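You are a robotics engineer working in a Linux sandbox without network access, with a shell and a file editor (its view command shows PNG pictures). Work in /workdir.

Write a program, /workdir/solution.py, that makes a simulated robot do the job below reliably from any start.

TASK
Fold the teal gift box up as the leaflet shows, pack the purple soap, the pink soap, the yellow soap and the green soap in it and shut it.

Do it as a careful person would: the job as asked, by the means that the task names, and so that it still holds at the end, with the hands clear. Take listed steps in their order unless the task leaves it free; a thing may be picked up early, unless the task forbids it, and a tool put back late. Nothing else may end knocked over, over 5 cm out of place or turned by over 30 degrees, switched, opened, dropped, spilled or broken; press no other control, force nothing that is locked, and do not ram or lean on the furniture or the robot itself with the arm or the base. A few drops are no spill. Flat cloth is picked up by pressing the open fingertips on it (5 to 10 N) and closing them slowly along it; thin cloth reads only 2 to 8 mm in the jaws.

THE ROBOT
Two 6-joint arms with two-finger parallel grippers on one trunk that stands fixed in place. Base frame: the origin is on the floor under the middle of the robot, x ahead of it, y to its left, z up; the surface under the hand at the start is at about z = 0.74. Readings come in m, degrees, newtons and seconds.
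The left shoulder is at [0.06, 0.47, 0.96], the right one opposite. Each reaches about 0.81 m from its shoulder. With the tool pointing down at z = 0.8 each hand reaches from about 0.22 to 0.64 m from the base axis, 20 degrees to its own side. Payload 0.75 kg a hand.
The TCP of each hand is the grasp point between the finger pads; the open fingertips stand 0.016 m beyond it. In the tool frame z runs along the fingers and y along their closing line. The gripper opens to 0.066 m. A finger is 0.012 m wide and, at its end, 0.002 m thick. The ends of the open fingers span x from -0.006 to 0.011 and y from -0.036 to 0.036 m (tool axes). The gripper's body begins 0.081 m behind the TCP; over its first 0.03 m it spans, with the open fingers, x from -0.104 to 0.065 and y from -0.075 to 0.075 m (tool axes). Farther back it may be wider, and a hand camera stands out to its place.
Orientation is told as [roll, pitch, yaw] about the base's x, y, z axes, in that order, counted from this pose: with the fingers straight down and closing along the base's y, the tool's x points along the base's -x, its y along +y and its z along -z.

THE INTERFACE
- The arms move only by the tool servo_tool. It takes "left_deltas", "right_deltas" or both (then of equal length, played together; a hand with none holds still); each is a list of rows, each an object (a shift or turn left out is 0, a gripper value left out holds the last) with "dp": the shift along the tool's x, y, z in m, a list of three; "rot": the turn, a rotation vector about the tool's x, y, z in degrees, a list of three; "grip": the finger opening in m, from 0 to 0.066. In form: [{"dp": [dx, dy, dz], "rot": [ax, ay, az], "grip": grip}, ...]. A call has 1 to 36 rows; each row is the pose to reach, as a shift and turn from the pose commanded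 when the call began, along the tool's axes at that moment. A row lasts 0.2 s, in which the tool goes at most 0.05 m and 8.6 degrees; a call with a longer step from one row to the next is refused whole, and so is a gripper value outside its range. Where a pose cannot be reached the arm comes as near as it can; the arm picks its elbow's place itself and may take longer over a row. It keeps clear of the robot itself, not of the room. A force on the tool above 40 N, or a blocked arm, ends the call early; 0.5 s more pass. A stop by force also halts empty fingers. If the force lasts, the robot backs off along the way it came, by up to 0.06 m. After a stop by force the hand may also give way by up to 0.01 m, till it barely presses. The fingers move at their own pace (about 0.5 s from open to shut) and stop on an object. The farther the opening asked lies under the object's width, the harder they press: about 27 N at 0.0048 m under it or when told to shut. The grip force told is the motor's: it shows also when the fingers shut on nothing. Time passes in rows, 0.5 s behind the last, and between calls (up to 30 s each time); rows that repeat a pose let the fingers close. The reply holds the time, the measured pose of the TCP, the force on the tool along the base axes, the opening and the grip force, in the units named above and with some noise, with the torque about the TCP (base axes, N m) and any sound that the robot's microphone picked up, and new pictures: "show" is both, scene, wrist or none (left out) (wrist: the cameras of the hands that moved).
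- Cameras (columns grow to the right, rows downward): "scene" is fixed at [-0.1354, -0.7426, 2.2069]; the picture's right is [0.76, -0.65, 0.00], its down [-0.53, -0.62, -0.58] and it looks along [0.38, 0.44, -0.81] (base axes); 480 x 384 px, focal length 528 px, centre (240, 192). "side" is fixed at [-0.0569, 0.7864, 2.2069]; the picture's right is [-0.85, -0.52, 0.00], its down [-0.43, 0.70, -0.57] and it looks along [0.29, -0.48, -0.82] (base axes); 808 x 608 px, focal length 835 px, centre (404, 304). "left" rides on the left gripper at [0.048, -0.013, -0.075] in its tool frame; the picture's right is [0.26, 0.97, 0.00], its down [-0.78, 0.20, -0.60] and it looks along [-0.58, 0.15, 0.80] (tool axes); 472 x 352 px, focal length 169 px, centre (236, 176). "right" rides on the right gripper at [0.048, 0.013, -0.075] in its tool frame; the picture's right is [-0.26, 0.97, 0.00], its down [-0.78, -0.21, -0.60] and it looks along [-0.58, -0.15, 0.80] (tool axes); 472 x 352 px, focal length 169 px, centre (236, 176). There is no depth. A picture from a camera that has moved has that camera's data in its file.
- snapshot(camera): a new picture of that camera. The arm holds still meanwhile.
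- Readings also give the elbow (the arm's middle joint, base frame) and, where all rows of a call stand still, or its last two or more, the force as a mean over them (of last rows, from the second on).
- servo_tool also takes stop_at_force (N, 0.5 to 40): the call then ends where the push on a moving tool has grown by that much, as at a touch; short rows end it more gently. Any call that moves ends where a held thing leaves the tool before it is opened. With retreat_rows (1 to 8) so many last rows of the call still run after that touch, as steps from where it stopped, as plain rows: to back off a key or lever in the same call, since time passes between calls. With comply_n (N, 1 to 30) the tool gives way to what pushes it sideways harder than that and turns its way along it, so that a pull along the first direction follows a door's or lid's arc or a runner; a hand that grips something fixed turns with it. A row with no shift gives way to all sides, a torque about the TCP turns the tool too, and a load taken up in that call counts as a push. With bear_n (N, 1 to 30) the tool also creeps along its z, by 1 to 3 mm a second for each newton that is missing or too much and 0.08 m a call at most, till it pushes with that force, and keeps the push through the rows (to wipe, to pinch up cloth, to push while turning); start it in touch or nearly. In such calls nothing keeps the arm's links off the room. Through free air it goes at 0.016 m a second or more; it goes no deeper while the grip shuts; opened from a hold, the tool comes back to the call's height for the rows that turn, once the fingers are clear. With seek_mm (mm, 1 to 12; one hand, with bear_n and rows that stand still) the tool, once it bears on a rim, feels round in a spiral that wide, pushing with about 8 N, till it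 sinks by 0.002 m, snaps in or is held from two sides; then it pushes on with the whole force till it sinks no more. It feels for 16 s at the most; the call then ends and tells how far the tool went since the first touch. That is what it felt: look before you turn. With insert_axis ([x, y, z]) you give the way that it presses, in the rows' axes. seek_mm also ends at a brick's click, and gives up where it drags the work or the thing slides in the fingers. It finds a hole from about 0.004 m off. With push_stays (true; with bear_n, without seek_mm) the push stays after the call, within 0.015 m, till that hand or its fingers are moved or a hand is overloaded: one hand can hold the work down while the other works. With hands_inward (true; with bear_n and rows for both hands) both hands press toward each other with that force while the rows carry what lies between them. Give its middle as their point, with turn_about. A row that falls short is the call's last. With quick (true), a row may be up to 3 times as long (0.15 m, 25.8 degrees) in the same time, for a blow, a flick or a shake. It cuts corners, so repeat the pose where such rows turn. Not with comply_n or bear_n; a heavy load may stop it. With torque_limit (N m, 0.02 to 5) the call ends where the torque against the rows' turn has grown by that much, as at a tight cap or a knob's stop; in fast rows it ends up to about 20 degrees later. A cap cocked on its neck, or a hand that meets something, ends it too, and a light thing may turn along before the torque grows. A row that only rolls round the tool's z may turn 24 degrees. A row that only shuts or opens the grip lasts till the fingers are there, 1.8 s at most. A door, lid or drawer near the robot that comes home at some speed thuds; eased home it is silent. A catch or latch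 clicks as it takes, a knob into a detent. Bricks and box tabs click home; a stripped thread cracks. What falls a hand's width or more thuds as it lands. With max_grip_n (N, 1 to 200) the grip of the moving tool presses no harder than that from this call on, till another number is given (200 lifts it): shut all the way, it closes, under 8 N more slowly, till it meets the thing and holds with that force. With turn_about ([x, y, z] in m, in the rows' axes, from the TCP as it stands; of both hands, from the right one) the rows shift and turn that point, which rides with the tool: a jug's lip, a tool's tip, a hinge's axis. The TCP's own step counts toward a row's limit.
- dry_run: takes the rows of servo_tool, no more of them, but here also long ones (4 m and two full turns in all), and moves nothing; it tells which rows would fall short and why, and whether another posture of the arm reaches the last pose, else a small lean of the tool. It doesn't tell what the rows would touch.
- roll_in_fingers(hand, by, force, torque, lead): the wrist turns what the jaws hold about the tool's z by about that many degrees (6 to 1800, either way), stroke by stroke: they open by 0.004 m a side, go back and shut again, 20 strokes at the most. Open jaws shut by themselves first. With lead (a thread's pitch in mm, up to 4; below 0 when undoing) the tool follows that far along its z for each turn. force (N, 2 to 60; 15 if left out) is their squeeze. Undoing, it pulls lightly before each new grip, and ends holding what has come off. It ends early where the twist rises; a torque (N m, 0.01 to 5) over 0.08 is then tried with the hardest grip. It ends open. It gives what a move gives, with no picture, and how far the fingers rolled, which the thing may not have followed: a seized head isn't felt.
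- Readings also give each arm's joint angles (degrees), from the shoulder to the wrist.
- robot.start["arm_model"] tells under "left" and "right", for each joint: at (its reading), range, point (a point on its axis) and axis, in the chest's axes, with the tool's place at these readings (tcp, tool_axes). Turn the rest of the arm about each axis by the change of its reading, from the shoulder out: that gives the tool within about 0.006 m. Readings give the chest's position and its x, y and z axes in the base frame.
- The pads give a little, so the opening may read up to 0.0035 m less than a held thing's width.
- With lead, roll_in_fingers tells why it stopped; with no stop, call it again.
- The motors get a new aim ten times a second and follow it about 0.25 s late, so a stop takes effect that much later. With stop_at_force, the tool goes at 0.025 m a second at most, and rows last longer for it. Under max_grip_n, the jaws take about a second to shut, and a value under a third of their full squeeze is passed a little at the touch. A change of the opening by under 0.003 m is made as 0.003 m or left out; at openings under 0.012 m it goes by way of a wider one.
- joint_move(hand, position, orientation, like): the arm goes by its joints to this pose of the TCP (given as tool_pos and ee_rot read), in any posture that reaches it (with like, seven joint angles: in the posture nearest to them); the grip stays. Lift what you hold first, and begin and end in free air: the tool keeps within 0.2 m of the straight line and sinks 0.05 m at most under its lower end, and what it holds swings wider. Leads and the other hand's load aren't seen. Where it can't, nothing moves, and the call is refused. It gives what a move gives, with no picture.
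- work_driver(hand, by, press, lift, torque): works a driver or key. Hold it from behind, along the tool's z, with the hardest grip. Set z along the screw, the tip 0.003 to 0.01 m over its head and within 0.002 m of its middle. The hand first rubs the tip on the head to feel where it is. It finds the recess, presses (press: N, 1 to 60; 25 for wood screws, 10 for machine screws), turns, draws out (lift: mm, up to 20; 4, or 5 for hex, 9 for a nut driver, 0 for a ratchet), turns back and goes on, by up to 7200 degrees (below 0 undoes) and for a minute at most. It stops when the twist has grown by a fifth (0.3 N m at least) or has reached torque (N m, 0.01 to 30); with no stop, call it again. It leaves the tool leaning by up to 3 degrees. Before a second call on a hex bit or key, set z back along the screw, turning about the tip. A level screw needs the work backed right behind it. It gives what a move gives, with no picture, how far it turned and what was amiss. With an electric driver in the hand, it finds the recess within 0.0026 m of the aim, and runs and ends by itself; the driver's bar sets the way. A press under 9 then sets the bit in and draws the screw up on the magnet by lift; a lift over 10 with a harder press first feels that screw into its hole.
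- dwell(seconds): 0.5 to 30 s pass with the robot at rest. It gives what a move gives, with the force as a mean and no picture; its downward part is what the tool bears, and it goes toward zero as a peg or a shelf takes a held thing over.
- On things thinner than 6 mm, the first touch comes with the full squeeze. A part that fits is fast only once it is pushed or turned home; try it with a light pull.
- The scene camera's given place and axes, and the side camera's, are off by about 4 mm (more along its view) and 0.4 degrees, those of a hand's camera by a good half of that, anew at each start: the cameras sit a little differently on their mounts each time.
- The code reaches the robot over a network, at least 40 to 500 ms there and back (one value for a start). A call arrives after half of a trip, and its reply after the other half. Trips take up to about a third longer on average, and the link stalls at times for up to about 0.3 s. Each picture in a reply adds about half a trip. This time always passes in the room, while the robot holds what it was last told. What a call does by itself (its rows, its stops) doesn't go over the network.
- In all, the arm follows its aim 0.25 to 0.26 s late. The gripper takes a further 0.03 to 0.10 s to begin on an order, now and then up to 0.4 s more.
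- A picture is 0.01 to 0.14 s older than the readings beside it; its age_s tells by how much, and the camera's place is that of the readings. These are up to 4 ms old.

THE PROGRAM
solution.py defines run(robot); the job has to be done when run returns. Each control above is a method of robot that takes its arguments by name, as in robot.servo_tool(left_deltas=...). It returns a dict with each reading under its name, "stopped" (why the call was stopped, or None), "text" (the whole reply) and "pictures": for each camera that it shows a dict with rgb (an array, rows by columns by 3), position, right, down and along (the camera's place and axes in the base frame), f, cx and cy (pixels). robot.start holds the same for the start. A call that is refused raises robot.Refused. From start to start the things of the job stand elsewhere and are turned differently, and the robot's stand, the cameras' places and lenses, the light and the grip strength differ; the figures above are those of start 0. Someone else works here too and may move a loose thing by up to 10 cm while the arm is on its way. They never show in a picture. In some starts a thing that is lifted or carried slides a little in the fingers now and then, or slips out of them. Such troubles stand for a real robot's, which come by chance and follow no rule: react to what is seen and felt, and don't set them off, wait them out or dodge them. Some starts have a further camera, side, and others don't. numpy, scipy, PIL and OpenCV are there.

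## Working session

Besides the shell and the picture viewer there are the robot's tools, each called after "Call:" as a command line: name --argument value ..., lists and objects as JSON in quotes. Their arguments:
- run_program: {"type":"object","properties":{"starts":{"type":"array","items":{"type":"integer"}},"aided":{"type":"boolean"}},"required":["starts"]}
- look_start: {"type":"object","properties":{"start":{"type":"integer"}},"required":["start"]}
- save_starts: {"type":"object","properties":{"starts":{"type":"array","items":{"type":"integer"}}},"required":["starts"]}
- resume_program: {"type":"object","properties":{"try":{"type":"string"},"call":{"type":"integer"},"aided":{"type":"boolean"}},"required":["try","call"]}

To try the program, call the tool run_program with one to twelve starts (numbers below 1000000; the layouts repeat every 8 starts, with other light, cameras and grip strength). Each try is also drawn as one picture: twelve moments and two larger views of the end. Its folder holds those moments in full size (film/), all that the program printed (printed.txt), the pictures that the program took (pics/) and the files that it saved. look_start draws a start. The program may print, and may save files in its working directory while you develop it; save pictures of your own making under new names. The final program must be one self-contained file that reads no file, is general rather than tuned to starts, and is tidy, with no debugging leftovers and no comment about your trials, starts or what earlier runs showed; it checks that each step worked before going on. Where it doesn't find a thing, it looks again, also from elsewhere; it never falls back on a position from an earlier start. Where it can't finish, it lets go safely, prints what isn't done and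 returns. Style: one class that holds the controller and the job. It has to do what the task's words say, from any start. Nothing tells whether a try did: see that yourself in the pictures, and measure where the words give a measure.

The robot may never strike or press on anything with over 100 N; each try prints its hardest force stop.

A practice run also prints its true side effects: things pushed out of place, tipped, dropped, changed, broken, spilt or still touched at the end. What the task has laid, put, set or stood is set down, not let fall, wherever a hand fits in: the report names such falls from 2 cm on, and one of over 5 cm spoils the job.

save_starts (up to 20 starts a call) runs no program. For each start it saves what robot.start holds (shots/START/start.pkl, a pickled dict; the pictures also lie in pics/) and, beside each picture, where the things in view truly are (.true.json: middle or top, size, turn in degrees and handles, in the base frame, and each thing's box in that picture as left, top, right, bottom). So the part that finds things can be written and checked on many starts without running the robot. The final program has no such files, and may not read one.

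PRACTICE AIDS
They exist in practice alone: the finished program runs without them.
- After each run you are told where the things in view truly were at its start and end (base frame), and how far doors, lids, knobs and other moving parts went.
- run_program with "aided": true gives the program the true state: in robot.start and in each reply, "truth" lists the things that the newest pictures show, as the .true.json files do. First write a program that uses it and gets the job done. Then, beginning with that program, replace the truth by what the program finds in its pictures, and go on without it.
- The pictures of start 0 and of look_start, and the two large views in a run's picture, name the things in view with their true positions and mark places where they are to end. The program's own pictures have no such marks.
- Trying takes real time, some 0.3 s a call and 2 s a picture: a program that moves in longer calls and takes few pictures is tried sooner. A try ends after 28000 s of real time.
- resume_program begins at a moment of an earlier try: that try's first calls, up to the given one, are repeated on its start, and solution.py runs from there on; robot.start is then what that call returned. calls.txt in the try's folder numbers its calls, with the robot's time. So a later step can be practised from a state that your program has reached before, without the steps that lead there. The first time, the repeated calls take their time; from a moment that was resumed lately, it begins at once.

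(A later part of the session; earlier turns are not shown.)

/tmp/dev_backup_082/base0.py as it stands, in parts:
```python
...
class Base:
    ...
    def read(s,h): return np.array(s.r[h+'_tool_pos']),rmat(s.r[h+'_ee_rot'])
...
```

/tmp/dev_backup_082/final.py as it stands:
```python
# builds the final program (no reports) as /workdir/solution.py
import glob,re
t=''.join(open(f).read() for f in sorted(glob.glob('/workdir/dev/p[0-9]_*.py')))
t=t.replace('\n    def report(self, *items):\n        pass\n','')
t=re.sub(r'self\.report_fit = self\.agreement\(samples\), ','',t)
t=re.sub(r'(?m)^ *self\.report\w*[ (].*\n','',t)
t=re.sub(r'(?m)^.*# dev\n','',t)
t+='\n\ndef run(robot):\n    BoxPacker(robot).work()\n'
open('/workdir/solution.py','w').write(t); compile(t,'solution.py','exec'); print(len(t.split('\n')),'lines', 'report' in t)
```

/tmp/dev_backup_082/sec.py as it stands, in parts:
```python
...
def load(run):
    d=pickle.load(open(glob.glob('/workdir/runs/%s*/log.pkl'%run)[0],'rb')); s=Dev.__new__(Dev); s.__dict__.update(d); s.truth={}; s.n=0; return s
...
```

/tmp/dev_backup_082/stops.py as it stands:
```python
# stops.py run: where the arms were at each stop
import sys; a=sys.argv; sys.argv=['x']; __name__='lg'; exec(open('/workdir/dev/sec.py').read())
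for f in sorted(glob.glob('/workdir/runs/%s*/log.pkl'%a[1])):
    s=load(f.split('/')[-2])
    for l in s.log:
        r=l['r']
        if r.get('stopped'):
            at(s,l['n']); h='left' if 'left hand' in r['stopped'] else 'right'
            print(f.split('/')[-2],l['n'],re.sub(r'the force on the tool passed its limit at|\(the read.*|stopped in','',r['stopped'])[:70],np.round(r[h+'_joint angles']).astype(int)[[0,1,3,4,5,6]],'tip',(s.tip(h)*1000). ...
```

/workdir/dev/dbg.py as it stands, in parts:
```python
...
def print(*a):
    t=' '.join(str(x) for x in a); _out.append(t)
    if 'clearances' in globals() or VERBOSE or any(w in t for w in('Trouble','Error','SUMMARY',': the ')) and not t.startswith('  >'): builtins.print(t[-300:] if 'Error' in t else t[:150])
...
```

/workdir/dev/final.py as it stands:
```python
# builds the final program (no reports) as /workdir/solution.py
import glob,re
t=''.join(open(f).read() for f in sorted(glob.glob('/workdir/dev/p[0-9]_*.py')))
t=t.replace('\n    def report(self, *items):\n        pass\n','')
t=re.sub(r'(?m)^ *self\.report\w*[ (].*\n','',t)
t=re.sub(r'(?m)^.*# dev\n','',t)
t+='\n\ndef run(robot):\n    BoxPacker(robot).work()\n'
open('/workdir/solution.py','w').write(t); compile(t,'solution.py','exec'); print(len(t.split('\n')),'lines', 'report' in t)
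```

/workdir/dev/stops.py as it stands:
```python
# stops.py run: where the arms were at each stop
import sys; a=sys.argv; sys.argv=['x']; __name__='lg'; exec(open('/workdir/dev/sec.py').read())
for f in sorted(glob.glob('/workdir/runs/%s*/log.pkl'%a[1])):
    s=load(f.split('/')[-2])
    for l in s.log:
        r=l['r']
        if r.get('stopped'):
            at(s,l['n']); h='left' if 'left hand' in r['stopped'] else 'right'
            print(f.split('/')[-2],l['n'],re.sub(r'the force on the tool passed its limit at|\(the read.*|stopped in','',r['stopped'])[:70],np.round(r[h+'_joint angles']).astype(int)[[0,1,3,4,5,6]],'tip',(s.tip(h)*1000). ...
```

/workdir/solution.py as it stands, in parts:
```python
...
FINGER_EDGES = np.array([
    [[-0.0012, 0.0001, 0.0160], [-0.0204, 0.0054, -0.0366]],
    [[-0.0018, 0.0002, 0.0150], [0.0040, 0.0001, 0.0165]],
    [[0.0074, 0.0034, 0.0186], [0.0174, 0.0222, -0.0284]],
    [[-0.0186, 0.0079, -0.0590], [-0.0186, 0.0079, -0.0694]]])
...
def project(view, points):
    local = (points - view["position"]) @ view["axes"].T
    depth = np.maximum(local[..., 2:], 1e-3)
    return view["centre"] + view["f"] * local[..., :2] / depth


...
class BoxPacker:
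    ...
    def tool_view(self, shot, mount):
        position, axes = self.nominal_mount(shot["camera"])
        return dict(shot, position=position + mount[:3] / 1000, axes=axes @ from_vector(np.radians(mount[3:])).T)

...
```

View /workdir/runs/096_start42/film.png

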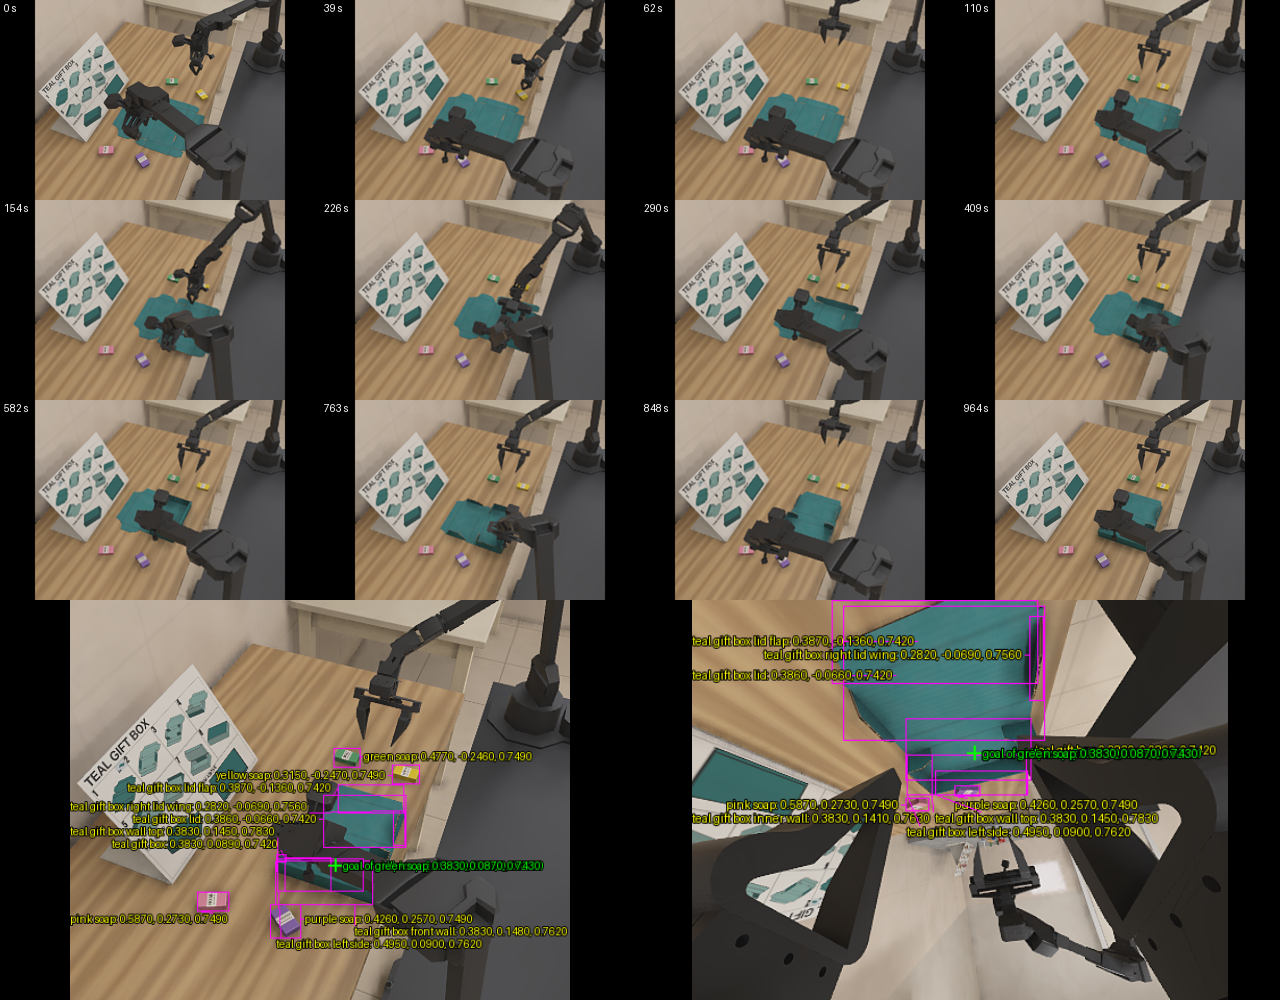

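```bash
cd /workdir; cut -c1-190 runs/097_start42/out.txt | grep -v "steer\|roll" | head -120; python3 dev/stops.py 097
```

```text
5 rough [0.396 0.036 0.74  2.   ]
11 fit [0.3943 0.0373 0.7389 1.2597]
11 edge 0.24784085143811702
tdelta [-0.0011 -0.0023 -0.0011 -0.06  ] true edge 0.24899051536474043
14 purple 0.50 [  0.425    0.251    0.7389 -30.    ] err [ 0 -4  4]
14 pink 0.62 [ 0.5883  0.269   0.7389 18.    ] err [ 2 -2 -7]
14 yellow 0.33 [  0.3     -0.2122   0.7389 -70.875 ] err [ -3 -21 -31]
14 green 0.34 [ 0.477  -0.22    0.7389 33.    ] err [ 2  2 11]
16 yellow 0.63 [  0.304   -0.1925   0.7389 -39.    ] err [ 1 -1  1]
18 yellow 0.66 [  0.305   -0.193    0.7389 -39.75  ] err [ 2 -2  0]
28 yellow 0.34 [ 0.637  -0.305   0.7389 54.    ] err [323 -56  55]
28 green 0.42 [ 0.475  -0.219   0.7389 30.    ] err [0 3 8]
30 green 0.61 [ 0.477  -0.222   0.7389 21.75  ] err [2 0 0]
40 yellow 0.44 [ 0.437  -0.326   0.7389 60.    ] err [123 -77  61]
40 green 0.43 [ 0.475  -0.2485  0.7389 -6.75  ] err [ 0  1 -7]
43 ins:clear_table a0.99 mv [0 1 0] err [-0.5  0.8 -0.3] 
== ck 1 call 43 t 91.2
46 app:shift_box a0.99 mv [ 0 -1  0] err [-0.4  0.2  0.1] 
53 ins:shift_box a0.99 mv [ 5  3 -1] err [-2.6  1.6 -0.2] 
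  > 54 every row is in reach
57 app:start_side a0.99 mv [ 1 -1  0] err [-1.9  1.  -0.2] 
  > 58 every row is in reach
  > 62 every row is in reach
64 side started | lfe=20 ls=37 | ([0.302, 0.009, 0.741], 0.0, 0) | err L [ 3  8 -5] R [-1  3 10] Ft -2.2 0.2
  > 65 every row is in reach
  > 67 every row is in reach
70 ins:fold a0.99 mv [3 7 0] err [-1.9  2.5 -0.3] ls=19~1(17.1) lfe=6~10(7.7)
70 purple 0.36 [  0.4208   0.2698   0.7386 -69.    ] err [ -4  15 -35]
70 pink 0.38 [ 0.585   0.273   0.7386 30.    ] err [-1  2  5]
73 green 0.45 [  0.471   -0.249    0.7386 -12.    ] err [ -4   0 -12]
76 ins:clear_table a0.99 mv [0 0 0] err [-2.1  2.4 -0.2] 
79 app:shift_box a0.99 mv [ 1 -2  0] err [-0.9  0.6  0. ] 
86 ins:shift_box a0.99 mv [5 4 1] err [-2.2  2.4 -0.5] 
  > 87 every row is in reach
90 app:start_side a0.98 mv [-1 -1  0] err [-2.9  1.7 -0.4] 
  > 91 every row is in reach
  > 95 every row is in reach
97 side started | lfe=8 ls=14 rfe=20 rs=37 | ([0.3, 0.001, 0.741], 1.0, 0) | err L [1 1 4] R [ 3 -6 -3] Ft -0.4 -1.7
  > 98 every row is in reach
  > 100 every row is in reach
103 ins:fold a0.99 mv [ 3 -4  0] err [-1.9  1.8 -0.2] rs=18~1(17.2) rfe=-5~4(7.7)
103 purple 0.18 [  0.4215   0.253    0.7386 -34.5   ] 
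103 pink 0.39 [ 0.583   0.2665  0.7383 40.5   ] err [-3 -4 16]
103 yellow 0.36 [ 0.308  -0.271   0.7383 -9.    ] err [ -6 -22  -8]
103 green 0.22 [  0.471   -0.249    0.7386 -12.    ] 
106 app:fold_side a0.99 mv [0 1 0] err [-1.6  2.7 -0.5] 
115 side over | lbe=-2 lfe=-2 ls=135 | ([0.305, 0.006, 0.741], 1.0, 0) | err L [ 0  2 -3] R [ 2  5 10] Ft -2.0 -0.0
119 ins:fold a0.99 mv [3 3 0] err [-1.8  1.  -0.1] ls=76~3(80.1)
119 purple 0.20 [  0.4215   0.253    0.7386 -34.5   ] 
119 pink 0.39 [ 0.589   0.273   0.7382 30.    ] err [3 2 5]
119 yellow 0.34 [ 0.3085 -0.2702  0.7382 -9.    ] err [ -5 -21  -8]
119 green 0.21 [  0.471   -0.249    0.7386 -12.    ] 
122 app:fold_side a0.98 mv [1 0 0] err [-0.8  0.7  0. ] 
131 side over | rbe=-17 rfe=-17 rs=142 | ([0.307, 0.001, 0.741], 2.0, 0) | err L [ 1 -1  4] R [ 1 -2 -2] Ft -0.5 -2.4
135 ins:fold a0.98 mv [ 3 -4  1] err [-1.2  0.3  0. ] rs=81~2(84.3)
135 purple 0.28 [  0.4245   0.2755   0.7381 -72.75  ] err [  0  21 -39]
135 pink 0.39 [ 0.589   0.2745  0.7381 36.    ] err [ 3  4 11]
141 ins:clear_table a0.99 mv [0 0 0] err [-1.   0.5  0.1] 
== ck 2 call 141 t 285.2
144 app:shift_box a0.98 mv [2 0 0] err [0.5 1.  0.1] 
151 ins:shift_box a0.99 mv [-3  2 -1] err [ 0.1  0.4 -0. ] 
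  > 152 every row is in reach
155 app:fold_ears a0.98 mv [1 0 0] err [ 0.7  0.1 -0. ] 
  > 156 every row is in reach
  > 158 every row is in reach
  > 160 every row is in reach
  > 162 every row is in reach
164 ear over | lfe=143 ls=88 rbe=142 rfe=-5 rs=83 | ([0.332, 0.005, 0.744], 0.0, 1) | err L [-1 -1 -1] R [6 3 5] Ft 0.6 -0.4
169 ins:fold a0.98 mv [-2  3 -1] err [-0.5  0.8 -0.2] lfe=85~10(84.5) rbe=84~1(84.2)
169 purple 0.36 [  0.425    0.2693   0.738  -75.    ] err [  0  15 -41]
169 pink 0.39 [ 0.5843  0.264   0.738  45.75  ] err [-2 -7 21]
172 yellow 0.37 [ 0.3105 -0.271   0.738  -9.375 ] err [ -3 -22  -8]
172 green 0.40 [ 0.477 -0.247  0.738  0.   ] err [2 2 0]
175 ins:clear_table a0.99 mv [0 0 0] err [-0.5  0.7 -0.1] 
  > 176 every row is in reach
179 app:fold_ears a0.98 mv [ 2 -3  1] err [ 1.3 -1.9  0.8] 
  > 180 every row is in reach
  > 182 every row is in reach
  > 184 every row is in reach
  > 186 every row is in reach
188 ear over | lbe=143 lfe=84 ls=86 rbe=84 rfe=139 rs=86 | ([0.334, 0.007, 0.744], -3.0, 1) | err L [8 1 4] R [-4  4  0] Ft -1.2 1.3
193 ins:fold a0.99 mv [-1  3  0] err [-0.1  0.5  0.1] lbe=84~1(84.5) rfe=85~10(82.2)
193 purple 0.40 [ 0.426   0.263   0.7379 -7.    ] err [ 1  8 27]
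193 pink 0.39 [ 0.587   0.2735  0.7379 39.    ] err [ 1  3 14]
196 green 0.44 [ 0.475  -0.247   0.7379  1.5   ] err [0 2 2]
199 ins:clear_table a0.98 mv [0 0 0] err [-0.3  0.3  0.1] 
== ck 3 call 199 t 392.5
  > 200 every row is in reach
203 app:raise_front a0.99 mv [ 1 -1  0] err [ 0.5 -0.5  0.1] 
  > 204 every row is in reach
  > 209 every row is in reach
  > 211 every row is in reach
213 front up | front=79 inner=-7 lbe=84 lfe=87 ls=80 rfe=87 rs=83 top=-4 | ([0.344, 0.009, 0.742], -5.0, 0) | err L [  3  10 -13] R [10  1  9] Ft 0.2 -1.0
  > 214 every row is in reach
219 ins:fold a0.98 mv [10  3 -4] err [-0.3  1.3  0. ] front=40~1(36.3)
219 purple 0.38 [  0.422    0.2708   0.7378 -64.875 ] err [ -3  16 -31]
219 pink 0.38 [ 0.585   0.2693  0.7378 45.75  ] err [-1 -1 21]
222 yellow 0.29 [ 0.315  -0.27    0.7378 -3.375 ] err [  1 -21  -2]
222 green 0.41 [ 0.4753 -0.249   0.7378  3.    ] err [0 0 3]
225 ins:clear_table a0.99 mv [0 0 0] err [-0.   1.3  0. ] 
== ck 4 call 225 t 453.6
228 app:shift_box a0.96 mv [ 2 -1  0] err [2.4 0.3 0.3] 
235 ins:shift_box a0.99 mv [-6  5 -3] err [-0.8  0.6  0.1] 
  > 243 every row is in reach
  > 251 stopped in row 3 (left hand): the held thing left the tool; the commanded pose is now the measured one
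253 squeezed | inner=116 | ([0.391, 0.007, 0.741], -3.0, 0) | err L [ 5  3 -1] R [4 1 5] Ft -0.5 -0.2
259 app:press_top a0.96 mv [5 2 0] err [-0.6  0.8 -0.2] 
261 press 10.0 [-4.3, -8.9, 34.1] [-0.0519  0.0696  0.0545]
262 pressed | inner=108 top=72 | ([0.392, 0.01, 0.741], -2.0, 0) | err L [ 4  5 -2] R [ 0  1 12] Ft -0.6 0.1
  > 263 heard: click, click
263 dragged | inner=101 top=80 | ([0.392, 0.011, 0.741], -2.0, 0) | err L [ 4  5 -3] R [ 1  1 11] Ft -1.5 0.2
264 dragged | inner=99 top=82 | ([0.392, 0.011, 0.741], -1.0, 0) | err L [ 4  5 -3] R [ 1  1 11] Ft -1.5 0.2
265 dragged | inner=96 top=85 | ([0.392, 0.011, 0.741], -1.0, 0) | err L [ 4  5 -3] R [ 1  1 10] Ft -1.4 0.2
267 released | inner=90 top=90 | ([0.392, 0.011, 0.741], -1.0, 0) | err L [ 0  5 -7] R [ 1  1 10] Ft -1.0 0.2
270 app:press_top a0.94 mv [1 3 1] err [ 0.3  1.1 -0.1] 
272 press 10.0 [-11.4, 11.9, 24.4] [-0.0524  0.0746  0.0457]
273 press 13.189427470349107 [-5.1, 6.8, 26.9] [-0.0523  0.0746  0.0457]
274 press 17.241733934140886 [-6.7, 6.3, 33.0] [-0.0522  0.0747  0.0456]
275 pressed | inner=86 ls=90 top=94 | ([0.392, 0.011, 0.741], -1.0, 0) | err L [0 4 4] R [2 1 9] Ft -0.0 0.0
278 ins:fold a0.98 mv [-4 -2  0] err [-1.9  0.4 -0.1] front=90~1(89.3) top=114~6(92.9) inner=77~6(86.1) ls=89~2(89.7) rs=92~2(89.7)
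097_start39 231  row 3 (left hand): the held thing left the tool; the commanded pose i [ 52  36  96  18  34 -52] tip [-47  50  18] f1 [-37  51  19] bo
097_start39 233  row 3 (left hand): the held thing left the tool; the commanded pose i [ 52  36  97  18  33 -52] tip [-50  51  15] f1 [-43  52  15] bo
097_start39 234  row 1 (left hand): the held thing left the tool; the commanded pose i [ 52  36  97  18  33 -52] tip [-51  52  15] f1 [-45  52  15] bo
097_start39 393  row 7 (left hand): the held thing left the tool; the commanded pose i [ 48  21 120 -25  31  69] tip [  5 212  33] f1 [  5 212  33] bo
097_start42 251  row 3 (left hand): the held thing left the tool; the commanded pose i [ 51  36  97  20  35 -58] tip [-53  56  12] f1 [-47  56  12] bo
097_start42 360  row 4 (right hand):  40 N  [ 31  32 120  91  38 -42] tip [222  32  28] f1 [245  33   5] box [  0.382   0.085 -89.353]
097_start42 389  row 4 (right hand):  40 N  [ 30  31 122  91  39 -43] tip [230  34  28] f1 [253  35   5] box [  0.381   0.084 -89.755]
097_start42 412  row 3 (right hand):  42 N  [ 30  32 122  90  40 -42] tip [231  33  29] f1 [254  35   6] box [  0.386   0.084 -89.861]
097_start42 435  row 4 (right hand):  40 N  [ 31  31 122  92  39 -43] tip [228  34  28] f1 [251  36   5] box [  0.385   0.085 -89.861]
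097_start44 194  row 3 (left hand): the held thing left the tool; the commanded pose i [ 49  37  94  22  38 -52] tip [-50  51  18] f1 [-39  52  18] bo
097_start44 196  row 3 (left hand): the held thing left the tool; the commanded pose i [ 49  37  95  22  37 -52] tip [-54  52  15] f1 [-46  53  15] bo
097_start44 197  row 1 (left hand): the held thing left the tool; the commanded pose i [ 49  37  96  22  37 -52] tip [-54  53  15] f1 [-48  53  15] bo
097_start44 372  row 3 (left hand): the held thing left the tool; the commanded pose i [17 37 90  1 41  9] tip [201 306  31] f1 [201 306  31] box [ 0.
```

```bash
cd /workdir; cut -c1-200 runs/097_start42/out.txt | grep -v "steer\|roll\|every row" | awk '$1>=278 || $2>=278' | grep -v "purple\|pink\|green" | head -60; python3 - <<'E'
import pickle,numpy as np,glob
np.set_printoptions(precision=2,suppress=True,linewidth=200)
for f in sorted(glob.glob('/workdir/runs/09[07]*/log.pkl')+glob.glob('/workdir/runs/08[1-4]*/log.pkl')):
    d=pickle.load(open(f,'rb')); L=d['log']
    if len(L)<300: continue
    print(f.split('/')[-2],'z',np.array([l['box'][2] for l in L[12::50]])*1000-740)
d=pickle.load(open('/workdir/runs/097_start42/log.pkl','rb'))
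print(d['calibrated'],d['mount'])
for l in d['log'][12::30]: print(l['n'],l['offset']['right'],l['offset']['left'])
E
```

```text
5 rough [0.396 0.036 0.74  2.   ]
11 fit [0.3943 0.0373 0.7389 1.2597]
11 edge 0.24784085143811702
tdelta [-0.0011 -0.0023 -0.0011 -0.06  ] true edge 0.24899051536474043
14 yellow 0.33 [  0.3     -0.2122   0.7389 -70.875 ] err [ -3 -21 -31]
16 yellow 0.63 [  0.304   -0.1925   0.7389 -39.    ] err [ 1 -1  1]
18 yellow 0.66 [  0.305   -0.193    0.7389 -39.75  ] err [ 2 -2  0]
28 yellow 0.34 [ 0.637  -0.305   0.7389 54.    ] err [323 -56  55]
40 yellow 0.44 [ 0.437  -0.326   0.7389 60.    ] err [123 -77  61]
43 ins:clear_table a0.99 mv [0 1 0] err [-0.5  0.8 -0.3] 
== ck 1 call 43 t 91.2
46 app:shift_box a0.99 mv [ 0 -1  0] err [-0.4  0.2  0.1] 
53 ins:shift_box a0.99 mv [ 5  3 -1] err [-2.6  1.6 -0.2] 
57 app:start_side a0.99 mv [ 1 -1  0] err [-1.9  1.  -0.2] 
64 side started | lfe=20 ls=37 | ([0.302, 0.009, 0.741], 0.0, 0) | err L [ 3  8 -5] R [-1  3 10] Ft -2.2 0.2
70 ins:fold a0.99 mv [3 7 0] err [-1.9  2.5 -0.3] ls=19~1(17.1) lfe=6~10(7.7)
76 ins:clear_table a0.99 mv [0 0 0] err [-2.1  2.4 -0.2] 
79 app:shift_box a0.99 mv [ 1 -2  0] err [-0.9  0.6  0. ] 
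86 ins:shift_box a0.99 mv [5 4 1] err [-2.2  2.4 -0.5] 
90 app:start_side a0.98 mv [-1 -1  0] err [-2.9  1.7 -0.4] 
97 side started | lfe=8 ls=14 rfe=20 rs=37 | ([0.3, 0.001, 0.741], 1.0, 0) | err L [1 1 4] R [ 3 -6 -3] Ft -0.4 -1.7
103 ins:fold a0.99 mv [ 3 -4  0] err [-1.9  1.8 -0.2] rs=18~1(17.2) rfe=-5~4(7.7)
103 yellow 0.36 [ 0.308  -0.271   0.7383 -9.    ] err [ -6 -22  -8]
106 app:fold_side a0.99 mv [0 1 0] err [-1.6  2.7 -0.5] 
115 side over | lbe=-2 lfe=-2 ls=135 | ([0.305, 0.006, 0.741], 1.0, 0) | err L [ 0  2 -3] R [ 2  5 10] Ft -2.0 -0.0
119 ins:fold a0.99 mv [3 3 0] err [-1.8  1.  -0.1] ls=76~3(80.1)
119 yellow 0.34 [ 0.3085 -0.2702  0.7382 -9.    ] err [ -5 -21  -8]
122 app:fold_side a0.98 mv [1 0 0] err [-0.8  0.7  0. ] 
131 side over | rbe=-17 rfe=-17 rs=142 | ([0.307, 0.001, 0.741], 2.0, 0) | err L [ 1 -1  4] R [ 1 -2 -2] Ft -0.5 -2.4
135 ins:fold a0.98 mv [ 3 -4  1] err [-1.2  0.3  0. ] rs=81~2(84.3)
141 ins:clear_table a0.99 mv [0 0 0] err [-1.   0.5  0.1] 
== ck 2 call 141 t 285.2
144 app:shift_box a0.98 mv [2 0 0] err [0.5 1.  0.1] 
151 ins:shift_box a0.99 mv [-3  2 -1] err [ 0.1  0.4 -0. ] 
155 app:fold_ears a0.98 mv [1 0 0] err [ 0.7  0.1 -0. ] 
164 ear over | lfe=143 ls=88 rbe=142 rfe=-5 rs=83 | ([0.332, 0.005, 0.744], 0.0, 1) | err L [-1 -1 -1] R [6 3 5] Ft 0.6 -0.4
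169 ins:fold a0.98 mv [-2  3 -1] err [-0.5  0.8 -0.2] lfe=85~10(84.5) rbe=84~1(84.2)
172 yellow 0.37 [ 0.3105 -0.271   0.738  -9.375 ] err [ -3 -22  -8]
175 ins:clear_table a0.99 mv [0 0 0] err [-0.5  0.7 -0.1] 
179 app:fold_ears a0.98 mv [ 2 -3  1] err [ 1.3 -1.9  0.8] 
188 ear over | lbe=143 lfe=84 ls=86 rbe=84 rfe=139 rs=86 | ([0.334, 0.007, 0.744], -3.0, 1) | err L [8 1 4] R [-4  4  0] Ft -1.2 1.3
193 ins:fold a0.99 mv [-1  3  0] err [-0.1  0.5  0.1] lbe=84~1(84.5) rfe=85~10(82.2)
199 ins:clear_table a0.98 mv [0 0 0] err [-0.3  0.3  0.1] 
== ck 3 call 199 t 392.5
203 app:raise_front a0.99 mv [ 1 -1  0] err [ 0.5 -0.5  0.1] 
213 front up | front=79 inner=-7 lbe=84 lfe=87 ls=80 rfe=87 rs=83 top=-4 | ([0.344, 0.009, 0.742], -5.0, 0) | err L [  3  10 -13] R [10  1  9] Ft 0.2 -1.0
219 ins:fold a0.98 mv [10  3 -4] err [-0.3  1.3  0. ] front=40~1(36.3)
222 yellow 0.29 [ 0.315  -0.27    0.7378 -3.375 ] err [  1 -21  -2]
225 ins:clear_table a0.99 mv [0 0 0] err [-0.   1.3  0. ] 
== ck 4 call 225 t 453.6
228 app:shift_box a0.96 mv [ 2 -1  0] err [2.4 0.3 0.3] 
235 ins:shift_box a0.99 mv [-6  5 -3] err [-0.8  0.6  0.1] 
  > 251 stopped in row 3 (left hand): the held thing left the tool; the commanded pose is now the measured one
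253 squeezed | inner=116 | ([0.391, 0.007, 0.741], -3.0, 0) | err L [ 5  3 -1] R [4 1 5] Ft -0.5 -0.2
259 app:press_top a0.96 mv [5 2 0] err [-0.6  0.8 -0.2] 
261 press 10.0 [-4.3, -8.9, 34.1] [-0.0519  0.0696  0.0545]
262 pressed | inner=108 top=72 | ([0.392, 0.01, 0.741], -2.0, 0) | err L [ 4  5 -2] R [ 0  1 12] Ft -0.6 0.1
  > 263 heard: click, click
263 dragged | inner=101 top=80 | ([0.392, 0.011, 0.741], -2.0, 0) | err L [ 4  5 -3] R [ 1  1 11] Ft -1.5 0.2
264 dragged | inner=99 top=82 | ([0.392, 0.011, 0.741], -1.0, 0) | err L [ 4  5 -3] R [ 1  1 11] Ft -1.5 0.2
082_start17 z [ 0.81  0.75  0.56  0.27  0.23  0.17  0.03 -0.02 -0.01  0.1   0.26]
082_start18 z [ 0.33  0.17 -0.18 -0.43 -0.51 -0.57 -0.62 -0.64 -0.71 -0.72]
082_start19 z [1.58 1.53 1.28 1.16 1.09 0.96 0.89 0.88 0.89 0.94]
082_start20 z [-1.11 -1.08 -1.29 -1.37 -1.4  -1.52 -1.5  -1.56 -1.59 -1.6 ]
082_start21 z [0.83 0.71 0.47 0.31 0.35 0.31 0.22 0.25 0.23 0.25 0.14]
082_start22 z [-0.1  -0.09 -0.31 -0.5  -0.59 -0.71 -0.71 -0.77 -0.71 -0.62 -0.59]
082_start23 z [2.03 2.02 1.86 1.52 1.43 1.32 1.18 1.14 1.17 1.33]
082_start24 z [1.73 1.74 1.65 1.37 1.26 1.16 1.17 1.16 1.18 1.23]
090_start34 z [ 0.53  0.38  0.06 -0.08 -0.06 -0.23 -0.3  -0.42 -0.35 -0.35]
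090_start37 z [1.   1.03 0.77 0.55 0.5  0.42 0.4  0.39 0.45 0.46]
097_start39 z [1.81 1.76 1.44 1.08 0.87 0.75 0.75 0.69 0.81 0.87 0.9  0.94]
097_start42 z [-1.11 -1.31 -1.72 -2.01 -2.2  -2.29 -2.28 -2.33 -2.29]
097_start44 z [-0.26 -0.19 -0.31 -0.4  -0.48 -0.59 -0.62 -0.53 -0.49 -0.45]
{'left': array([-0.04,  0.1 ,  0.07,  1.02, -0.96, -0.32]), 'right': array([ 0.12, -0.61,  0.73, -0.46, -0.93, -4.64])} {'left': array([-0.56,  1.45, -0.67, -0.28, -0.16,  0.33]), 'right': array([-1.91,  1.87,  3.25,  0.07,  0.29,  0.74])}
13 [ 0.12 -0.61  0.73 -0.46 -0.93 -4.64] [-0.04  0.1   0.07  1.02 -0.96 -0.32]
43 [ 0.12 -0.61  0.73 -0.46 -0.93 -4.64] [-0.04  0.1   0.07  1.02 -0.96 -0.32]
73 [ 0.03 -0.78  0.7  -0.31 -0.25 -4.35] [-0.15 -0.08  0.04  0.68 -0.24  0.04]
103 [ 0.02 -0.57  0.8  -0.36 -1.09 -4.55] [-0.09 -0.04  0.07  0.81 -0.22 -0.06]
133 [ 0.01 -0.58  0.82 -0.46 -1.15 -4.56] [-0.16 -0.01  0.09  0.92 -0.38 -0.07]
163 [ 0.07 -0.63  0.74 -0.59 -0.9  -4.59] [-0.09  0.05  0.07  1.19 -0.93 -0.11]
193 [-0.   -0.5   0.83 -0.24 -0.57 -4.18] [-0.06  0.09  0.09  1.09 -0.96 -0.14]
223 [ 0.1  -0.68  0.71 -0.41 -0.58 -4.27] [-0.05  0.14  0.13  0.95 -0.78 -0.15]
253 [ 0.11 -0.65  0.72 -0.64 -0.9  -4.57] [-0.09  0.15  0.12  1.09 -0.82 -0.06]
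283 [ 0.09 -0.55  0.78 -0.19 -0.71 -4.47] [-0.03  0.19  0.15  1.14 -0.75 -0.31]
313 [ 0.05 -0.63  0.76 -0.38 -0.74 -4.59] [-0.14  0.18  0.17  1.05 -0.87 -0.28]
343 [ 0.09 -0.55  0.78 -0.25 -0.79 -4.58] [-0.06  0.21  0.16  1.13 -0.85 -0.32]
373 [ 0.24 -0.61  0.67 -0.77 -0.93 -4.37] [ 0.09  0.16  0.07  0.97 -0.95  0.05]
403 [ 0.27 -0.59  0.66 -0.77 -0.91 -4.41] [ 0.12  0.16  0.06  0.97 -0.87  0.12]
433 [ 0.09 -0.6   0.78 -0.77 -1.29 -4.81] [-0.14  0.09  0.09  0.73 -0.87 -0.29]
```

```bash
cd /workdir; cat > dev/zerr.py <<'E'
import pickle,numpy as np,glob,re,sys
np.set_printoptions(precision=1,suppress=True,linewidth=200)
for f in sorted(sum((glob.glob('/workdir/runs/%s*/log.pkl'%p) for p in sys.argv[1:]),[])):
    try: t=open(f.replace('log.pkl','out.txt')).read()
    except: continue
    r=[(m[0],int(m[1]),int(m[2])) for m in re.findall(r'\d+ (side started|side over|front up|held|back up) \|.*err L \[ *-?\d+ +-?\d+ +(-?\d+)\] R \[ *-?\d+ +-?\d+ +(-?\d+)\]',t)]
    if len(r)<5 or r[0][0]!='side started': continue
    d=pickle.load(open(f,'rb')); g=lambda n:[x for x in r if x[0]==n]
    a,b,c=g('side started'),g('side over'),g('front up')
    print(f.split('/')[-2],'z%5.1f'%(d['log'][14]['box'][2]*1000-740),'R %3d %3d %3d'%(a[0][2],b[0][2],c[0][2]),d['mount']['right'][:3],d['calibrated']['right'][1:],'| L %3d %3d'%(a[-1][1],b[-1][1]),d['mount']['left'][:3],d['calibrated']['left'][1:])
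E
python3 dev/zerr.py 07 08 09
```

```text
076_start8 z  0.7 R   3   4   4 [ 4.2  1.9 -3.8] [-0.7  0.8  3.3 -0.2  1.7] | L   3   3 [ 0.  -1.4 -0.8] [-0.7  0.4  3.   0.5  0.1]
080_start10 z  0.6 R   5   5   4 [ 3.9  1.2 -2.2] [-0.1  0.4 -0.7 -0.9 -3.9] | L   1   3 [-0.2  1.3  2.1] [-0.   0.1  1.  -0.9 -0. ]
080_start11 z  1.0 R   1   1   2 [ 2.8 -0.3 -0.9] [-0.1 -0.  -1.7 -0.5  0.7] | L   0   2 [ 0.3 -1.8 -0.3] [-0.2  0.1 -0.2  2.1 -0.6]
080_start12 z -1.3 R   3   4   4 [ 2.7  0.6 -3.8] [ 0.1  0.2 -1.7  1.6  4. ] | L   0   2 [-4.8  1.7  2.5] [ 0.4 -0.  -2.8 -2.7 -2.4]
080_start13 z  0.3 R   0   2   0 [-1.   0.2  0.4] [ 0.3  0.1 -3.9  1.2 -3.6] | L   2   3 [ 1.3 -0.9 -1.9] [ 0.6 -0.8 -0.5 -0.   1.9]
080_start14 z  0.3 R   4   4   4 [-1.6 -0.5  4.2] [-0.1  0.5 -1.4  3.  -2.5] | L   2   3 [ 1.7 -0.6 -0.1] [-0.1  0.3 -1.  -1.4 -3.4]
080_start15 z  2.2 R   2   2   4 [-2.   0.6  4.8] [-0.7  0.7  0.9  1.4 -1.9] | L   0   2 [-0.4 -1.7  0.6] [-0.5  0.2  2.  -0.3 -1.8]
080_start16 z  2.0 R   2   2   3 [-0.1 -0.9 -0.3] [-0.7  0.9  3.2 -0.2  1.8] | L   1   2 [0.8 2.5 0.1] [-0.7  0.2  3.1  0.6  0.1]
080_start9 z  0.6 R   1   3   2 [-1.1 -0.2 -0.6] [-0.2  0.3 -1.  -1.2  2. ] | L   1   2 [-3.9 -2.   4.3] [ 0.1 -0.1  0.1  3.3 -0.9]
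082_start17 z  0.8 R   3   2   3 [-0.1  0.6  2.4] [-0.2  0.3 -1.  -1.3  2. ] | L   2   3 [ 1.6 -0.6  0.4] [-0.   0.1  0.1  3.1 -1. ]
082_start18 z  0.3 R   6   5   5 [-1.  -0.1  0.1] [-0.1  0.4 -0.7 -0.9 -4. ] | L   3   5 [-1.3  0.3 -2.4] [-0.   0.   0.9 -0.9 -0.1]
082_start19 z  1.6 R   0   1   1 [-1.1 -2.  -1.1] [-0.2  0.1 -1.7 -0.5  0.6] | L   1   2 [ 0.9  1.2 -1. ] [-0.1 -0.  -0.2  2.1 -0.5]
082_start20 z -1.1 R   2   3   2 [ 3.3  0.2 -2.9] [ 0.2  0.2 -1.8  1.5  4. ] | L   1   3 [ 0.6 -1.7  2.5] [ 0.3 -0.  -2.6 -2.7 -2.4]
082_start21 z  0.8 R   2   2   1 [ 2.9 -0.3 -2.5] [ 0.2  0.1 -3.8  1.2 -3.6] | L   1   3 [-0.7 -0.3  1.4] [ 0.4 -0.7 -0.5 -0.   2. ]
082_start22 z -0.1 R   1   3   2 [0.9 0.3 2.3] [ 0.   0.5 -1.4  2.9 -2.5] | L   1   3 [ 0.5 -1.7 -1.4] [-0.3  0.5 -1.  -1.4 -3.5]
082_start23 z  2.0 R   1   1   3 [ 0.9 -1.2 -3. ] [-0.5  0.6  0.8  1.4 -1.9] | L   0   2 [ 0.2  1.1 -1.6] [-0.3 -0.   2.  -0.2 -1.9]
082_start24 z  1.7 R   2   2   3 [-0.1  0.6 -0.7] [-0.7  0.8  3.2 -0.2  1.8] | L   1   3 [ 1.4  0.1 -1.3] [-0.6  0.2  3.   0.6  0.1]
086_start32 z  1.3 R   2   4   3 [-1.8 -2.7  5.7] [-0.7  0.8  3.3 -0.1  1.7] | L   1   3 [ 3.5  0.5 -0.3] [-0.5  0.2  3.   0.5  0.2]
090_start34 z  0.5 R   5   4   4 [-3.1  0.3  2.2] [ 0.1  0.2 -0.9 -0.9 -3.7] | L   3   4 [ 0.4  2.9 -0.3] [-0.   0.1  0.9 -1.  -0.1]
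090_start37 z  1.0 R   1   1   2 [ 2.1  0.9 -1.5] [ 0.1  0.2 -3.7  1.3 -3.8] | L   3   3 [6.3 0.6 0. ] [ 0.3 -0.6 -0.4 -0.   1.9]
097_start39 z  1.8 R   2   2   4 [ 2.   1.1 -0.6] [-0.6  0.6  0.9  1.4 -2. ] | L   1   3 [ 3.4 -2.2 -3.1] [-0.5  0.2  2.  -0.3 -1.9]
097_start42 z -1.1 R  10  10   9 [-1.9  1.9  3.2] [-0.6  0.7 -0.5 -0.9 -4.6] | L   4   4 [-0.6  1.4 -0.7] [ 0.1  0.1  1.  -1.  -0.3]
097_start44 z -0.3 R   2   2   3 [-1.2 -0.9  1.4] [ 0.1  0.2 -1.8  1.6  4. ] | L   2   2 [ 1.7 -1.5 -1.3] [ 0.2  0.1 -2.7 -2.6 -2.4]
```

```bash
cd /workdir; python3 dev/final.py; cat dev/sec.py | head -30; cat > dev/mountv.py <<'E'
import pickle,sys
exec(open('/workdir/solution.py').read())
np.set_printoptions(precision=2,suppress=True,linewidth=200)
def load(r):
    d=pickle.load(open('/workdir/runs/%s/log.pkl'%r,'rb')); s=BoxPacker.__new__(BoxPacker); s.chain=d['chain']; s.mount=dict(d['mount']); s.offset=dict(d['calibrated']); s.calibrated=dict(d['calibrated']); return s,d
if __name__=='__main__':
    s,d=load(sys.argv[1]); h=sys.argv[2]; own=[x for x in d['shots'] if x['camera']==h and 5<x['n']<=11]; print([x['n'] for x in own],own[0]['f'],own[0]['width'],s.mount[h])
    ims=[]
    for sh in [own[int(i)] for i in sys.argv[3].split(',')]:
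        K=3; im=cv2.resize(sh['rgb'],None,fx=K,fy=K,interpolation=cv2.INTER_CUBIC); v=s.tool_view(sh,s.mount[h])
        for sg in(1,-1):
            for a,b in FINGER_EDGES:
                for p in project(v,np.array([(a+t*(b-a)+sh['width']/2*Y)*[1,sg,1] for t in np.linspace(0,1,15)])): cv2.circle(im,tuple(np.round(p*K-.5).astype(int)),1,(255,0,0),-1)
        ims.append(im[350:])
    cv2.imwrite('/tmp/v.png',np.vstack(ims)[...,::-1])
E
python3 dev/mountv.py 097_start42 right 0,3
```

```text
1570 lines False
# side section (box x-z plane) of card and hands at logged calls: sec.py run n1,n2,.. [y0 y1]
import sys,glob,pickle
src=''.join(open(f).read() for f in sorted(glob.glob('/workdir/dev/p[0-9]_*.py')))+open('/workdir/dev/dbg.py').read(); exec(src); exec(open('/workdir/dev/geo.py').read())
from PIL import Image,ImageDraw
def load(run):
    d=pickle.load(open(glob.glob('/workdir/runs/%s*/log.pkl'%run)[0],'rb')); s=Dev.__new__(Dev); s.__dict__.update(d); s.truth={}; s.n=0; return s
def at(s,n):
    s.truth={}
    for l in s.log:
        if l['n']>n: break
        s.n=l['n']; s.note(l['r']); last=l
        if 'left_tool_pos' in l['r']: s.reading=l['r']
    s.offset=last.get('offset',s.offset)
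    s.folds={**last['folds'],**{k:t['now'] for k,t in s.truth.items() if 'now' in t and k in PANELS}}
    for k,t in s.truth.items():
        if 'now' in t and k not in PANELS: pass
    s.box=s.tbox()+(s.tdelta if s.tdelta is not None else 0)
if __name__=='__main__':
    s=load(sys.argv[1]); ns=[int(a) for a in sys.argv[2].split(',')]; ax=int(sys.argv[3]) if len(sys.argv)>3 else 0
    c0=float(sys.argv[4]) if len(sys.argv)>4 else 0; K=int(sys.argv[5]) if len(sys.argv)>5 else 2400
    W=Image.new('RGB',(500*min(3,len(ns)),420*((len(ns)+2)//3)),'white'); D=ImageDraw.Draw(W)
    for i,n in enumerate(ns):
        at(s,n); A,o=s.box_frame(); ox,oy=500*(i%3)+250,420*(i//3)+400
        def px(P): return [(ox+(p[ax]-c0)*K,oy-p[2]*K) for p in P]
        for h,col in zip(HANDS,('red','blue')):
            F,B,_=hand_pts(s,h,s.read_joints(h)+s.offset[h],s.reading[h+'_gripper_width'])
            for x,y in px((np.vstack([F,B])-o)@A):
                if abs(x-ox)<248 and oy-400<y: D.point((x,y),col)
        for k,(R,t) in panel_poses(s.folds).items():
            P=np.c_[np.array(PANELS[k][3]),np.full(len(PANELS[k][3]),CARD/2)]@R.T+t; q=[(min(max(x,ox-249),ox+249),max(y,oy-400)) for x,y in px(P)]; D.line(q+q[:1],'teal',1)
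[6, 7, 8, 9, 10, 11] 169.2 0.066 [-1.91  1.87  3.25  0.07  0.29  0.74]
```

View /tmp/v.png

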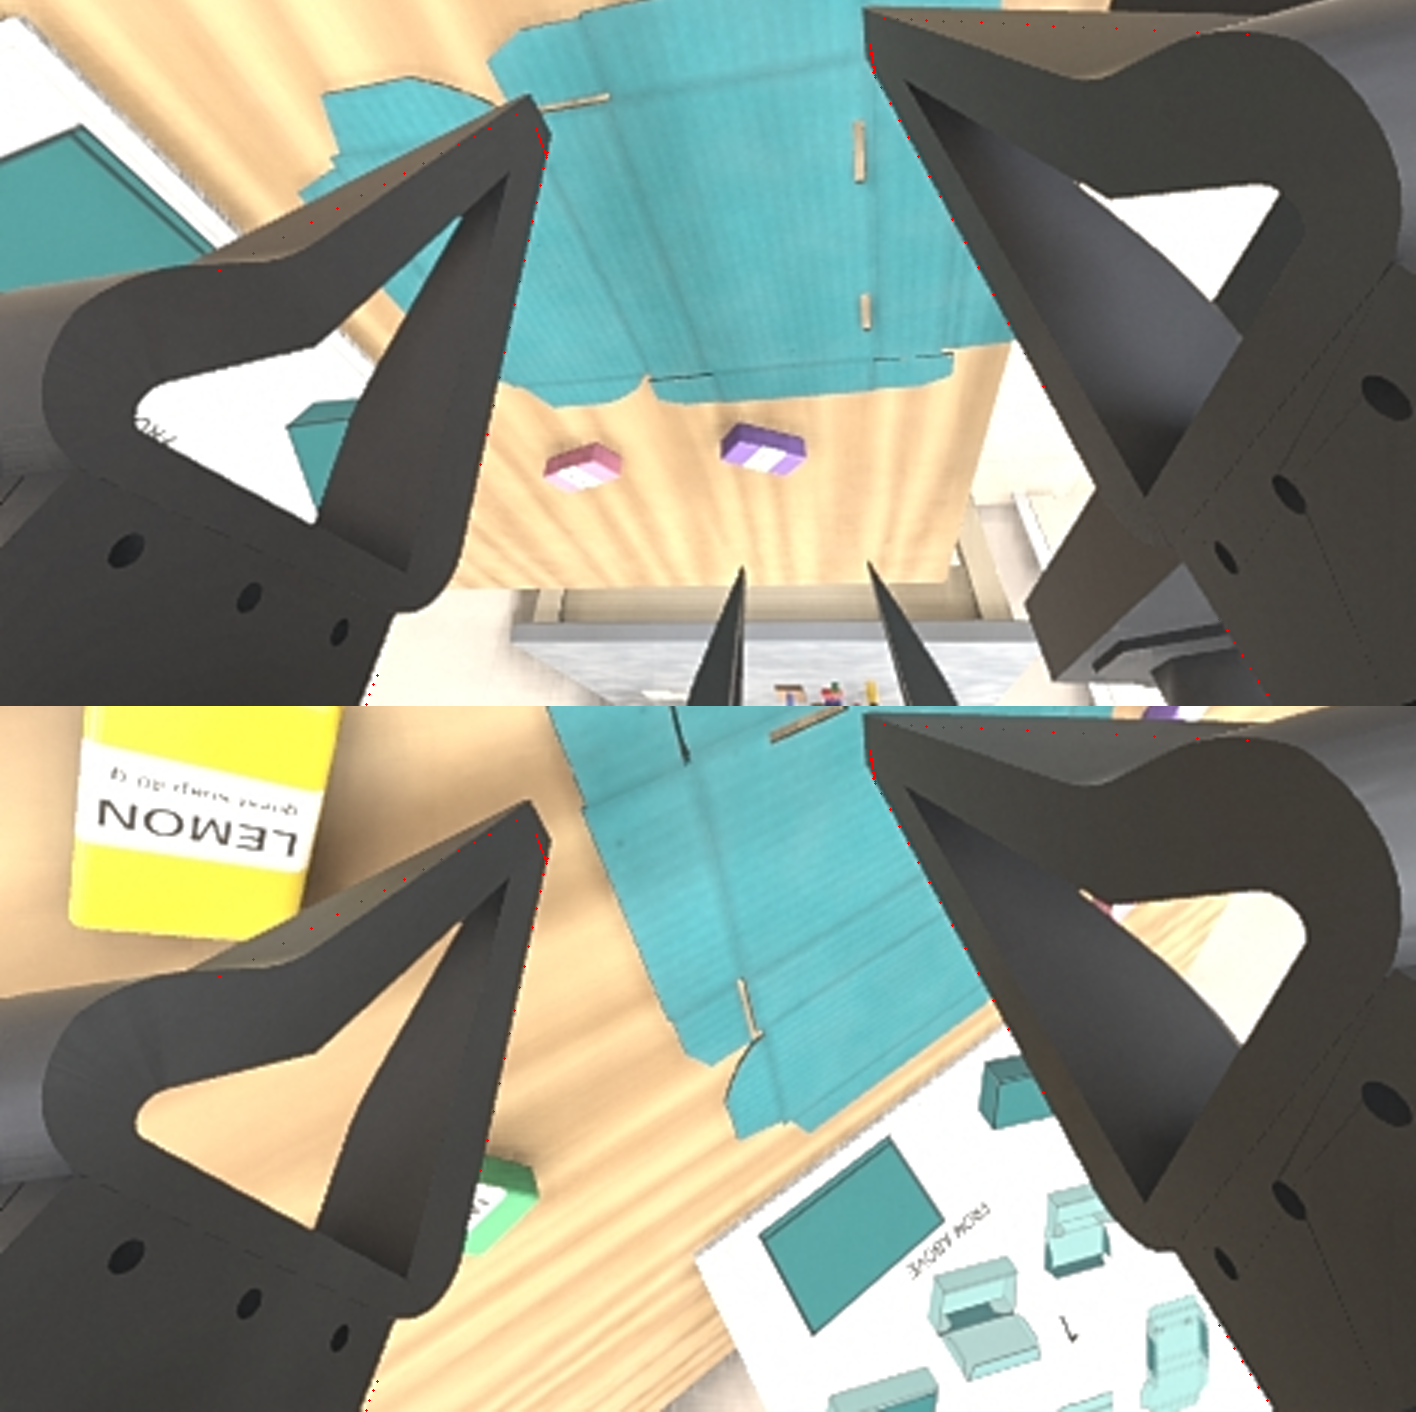

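Call:
save_starts --starts '[1000,1001,1002,1003,1004,1005,1006,1007,1008,1009,1010,1011,1012,1013,1014,1015,1016,1017,1018,1019]'

```text
shots/1000: start.pkl, pics/000_scene.true.json, pics/000_right.true.json, pics/000_left.true.json, pics/000_side.true.json
shots/1001: start.pkl, pics/000_scene.true.json, pics/000_right.true.json, pics/000_left.true.json, pics/000_side.true.json
shots/1002: start.pkl, pics/000_scene.true.json, pics/000_right.true.json, pics/000_left.true.json, pics/000_side.true.json
shots/1003: start.pkl, pics/000_scene.true.json, pics/000_right.true.json, pics/000_left.true.json, pics/000_side.true.json
shots/1004: start.pkl, pics/000_scene.true.json, pics/000_right.true.json, pics/000_left.true.json, pics/000_side.true.json
shots/1005: start.pkl, pics/000_scene.true.json, pics/000_right.true.json, pics/000_left.true.json, pics/000_side.true.json
shots/1006: start.pkl, pics/000_scene.true.json, pics/000_right.true.json, pics/000_left.true.json, pics/000_side.true.json
shots/1007: start.pkl, pics/000_scene.true.json, pics/000_right.true.json, pics/000_left.true.json, pics/000_side.true.json
shots/1008: start.pkl, pics/000_scene.true.json, pics/000_right.true.json, pics/000_left.true.json, pics/000_side.true.json
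shots/1009: start.pkl, pics/000_scene.true.json, pics/000_right.true.json, pics/000_left.true.json, pics/000_side.true.json
shots/1010: start.pkl, pics/000_scene.true.json, pics/000_right.true.json, pics/000_left.true.json, pics/000_side.true.json
shots/1011: start.pkl, pics/000_scene.true.json, pics/000_right.true.json, pics/000_left.true.json, pics/000_side.true.json
shots/1012: start.pkl, pics/000_scene.true.json, pics/000_right.true.json, pics/000_left.true.json, pics/000_side.true.json
shots/1013: start.pkl, pics/000_scene.true.json, pics/000_right.true.json, pics/000_left.true.json, pics/000_side.true.json
shots/1014: start.pkl, pics/000_scene.true.json, pics/000_right.true.json, pics/000_left.true.json, pics/000_side.true.json
shots/1015: start.pkl, pics/000_scene.true.json, pics/000_right.true.json, pics/000_left.true.json, pics/000_side.true.json
shots/1016: start.pkl, pics/000_scene.true.json, pics/000_right.true.json, pics/000_left.true.json, pics/000_side.true.json
shots/1017: start.pkl, pics/000_scene.true.json, pics/000_right.true.json, pics/000_left.true.json, pics/000_side.true.json
shots/1018: start.pkl, pics/000_scene.true.json, pics/000_right.true.json, pics/000_left.true.json, pics/000_side.true.json
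shots/1019: start.pkl, pics/000_scene.true.json, pics/000_right.true.json, pics/000_left.true.json, pics/000_side.true.json
```

```bash
cd /workdir; ls shots | tr '\n' ' '; ls shots/1000 shots/1000/pics; ls runs/096_start42/pics | head -30 | tr '\n' ' '; cat runs/096_start42/pics/$(ls runs/096_start42/pics | grep right.json | head -1)
```

```text
0 1 10 1000 1001 1002 1003 1004 1005 1006 1007 1008 1009 1010 1011 1012 1013 1014 1015 1016 1017 1018 1019 11 12 13 14 15 2 3 4 5 6 7 8 9 shots/1000:
pics
start.pkl

shots/1000/pics:
000_left.json
000_left.png
000_left.true.json
000_right.json
000_right.png
000_right.true.json
000_scene.json
000_scene.png
000_scene.true.json
000_side.json
000_side.png
000_side.true.json
000_left.json 000_left.png 000_right.json 000_right.png 000_scene.json 000_scene.png 000_side.json 000_side.png 002_scene.json 002_scene.png 003_side.json 003_side.png 004_left.json 004_left.png 005_right.json 005_right.png 006_left.json 006_left.png 006_right.json 006_right.png 007_left.json 007_left.png 007_right.json 007_right.png 009_left.json 009_left.png 009_right.json 009_right.png 010_left.json 010_left.png {"position": [0.2847, -0.1061, 1.0627], "right": [0.2529, 0.9674, -0.0161], "down": [0.7825, -0.1947, 0.5914], "along": [0.569, -0.1621, -0.8063], "f": 169.2, "cx": 236.0, "cy": 176.0, "age_s": 0.032}
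```

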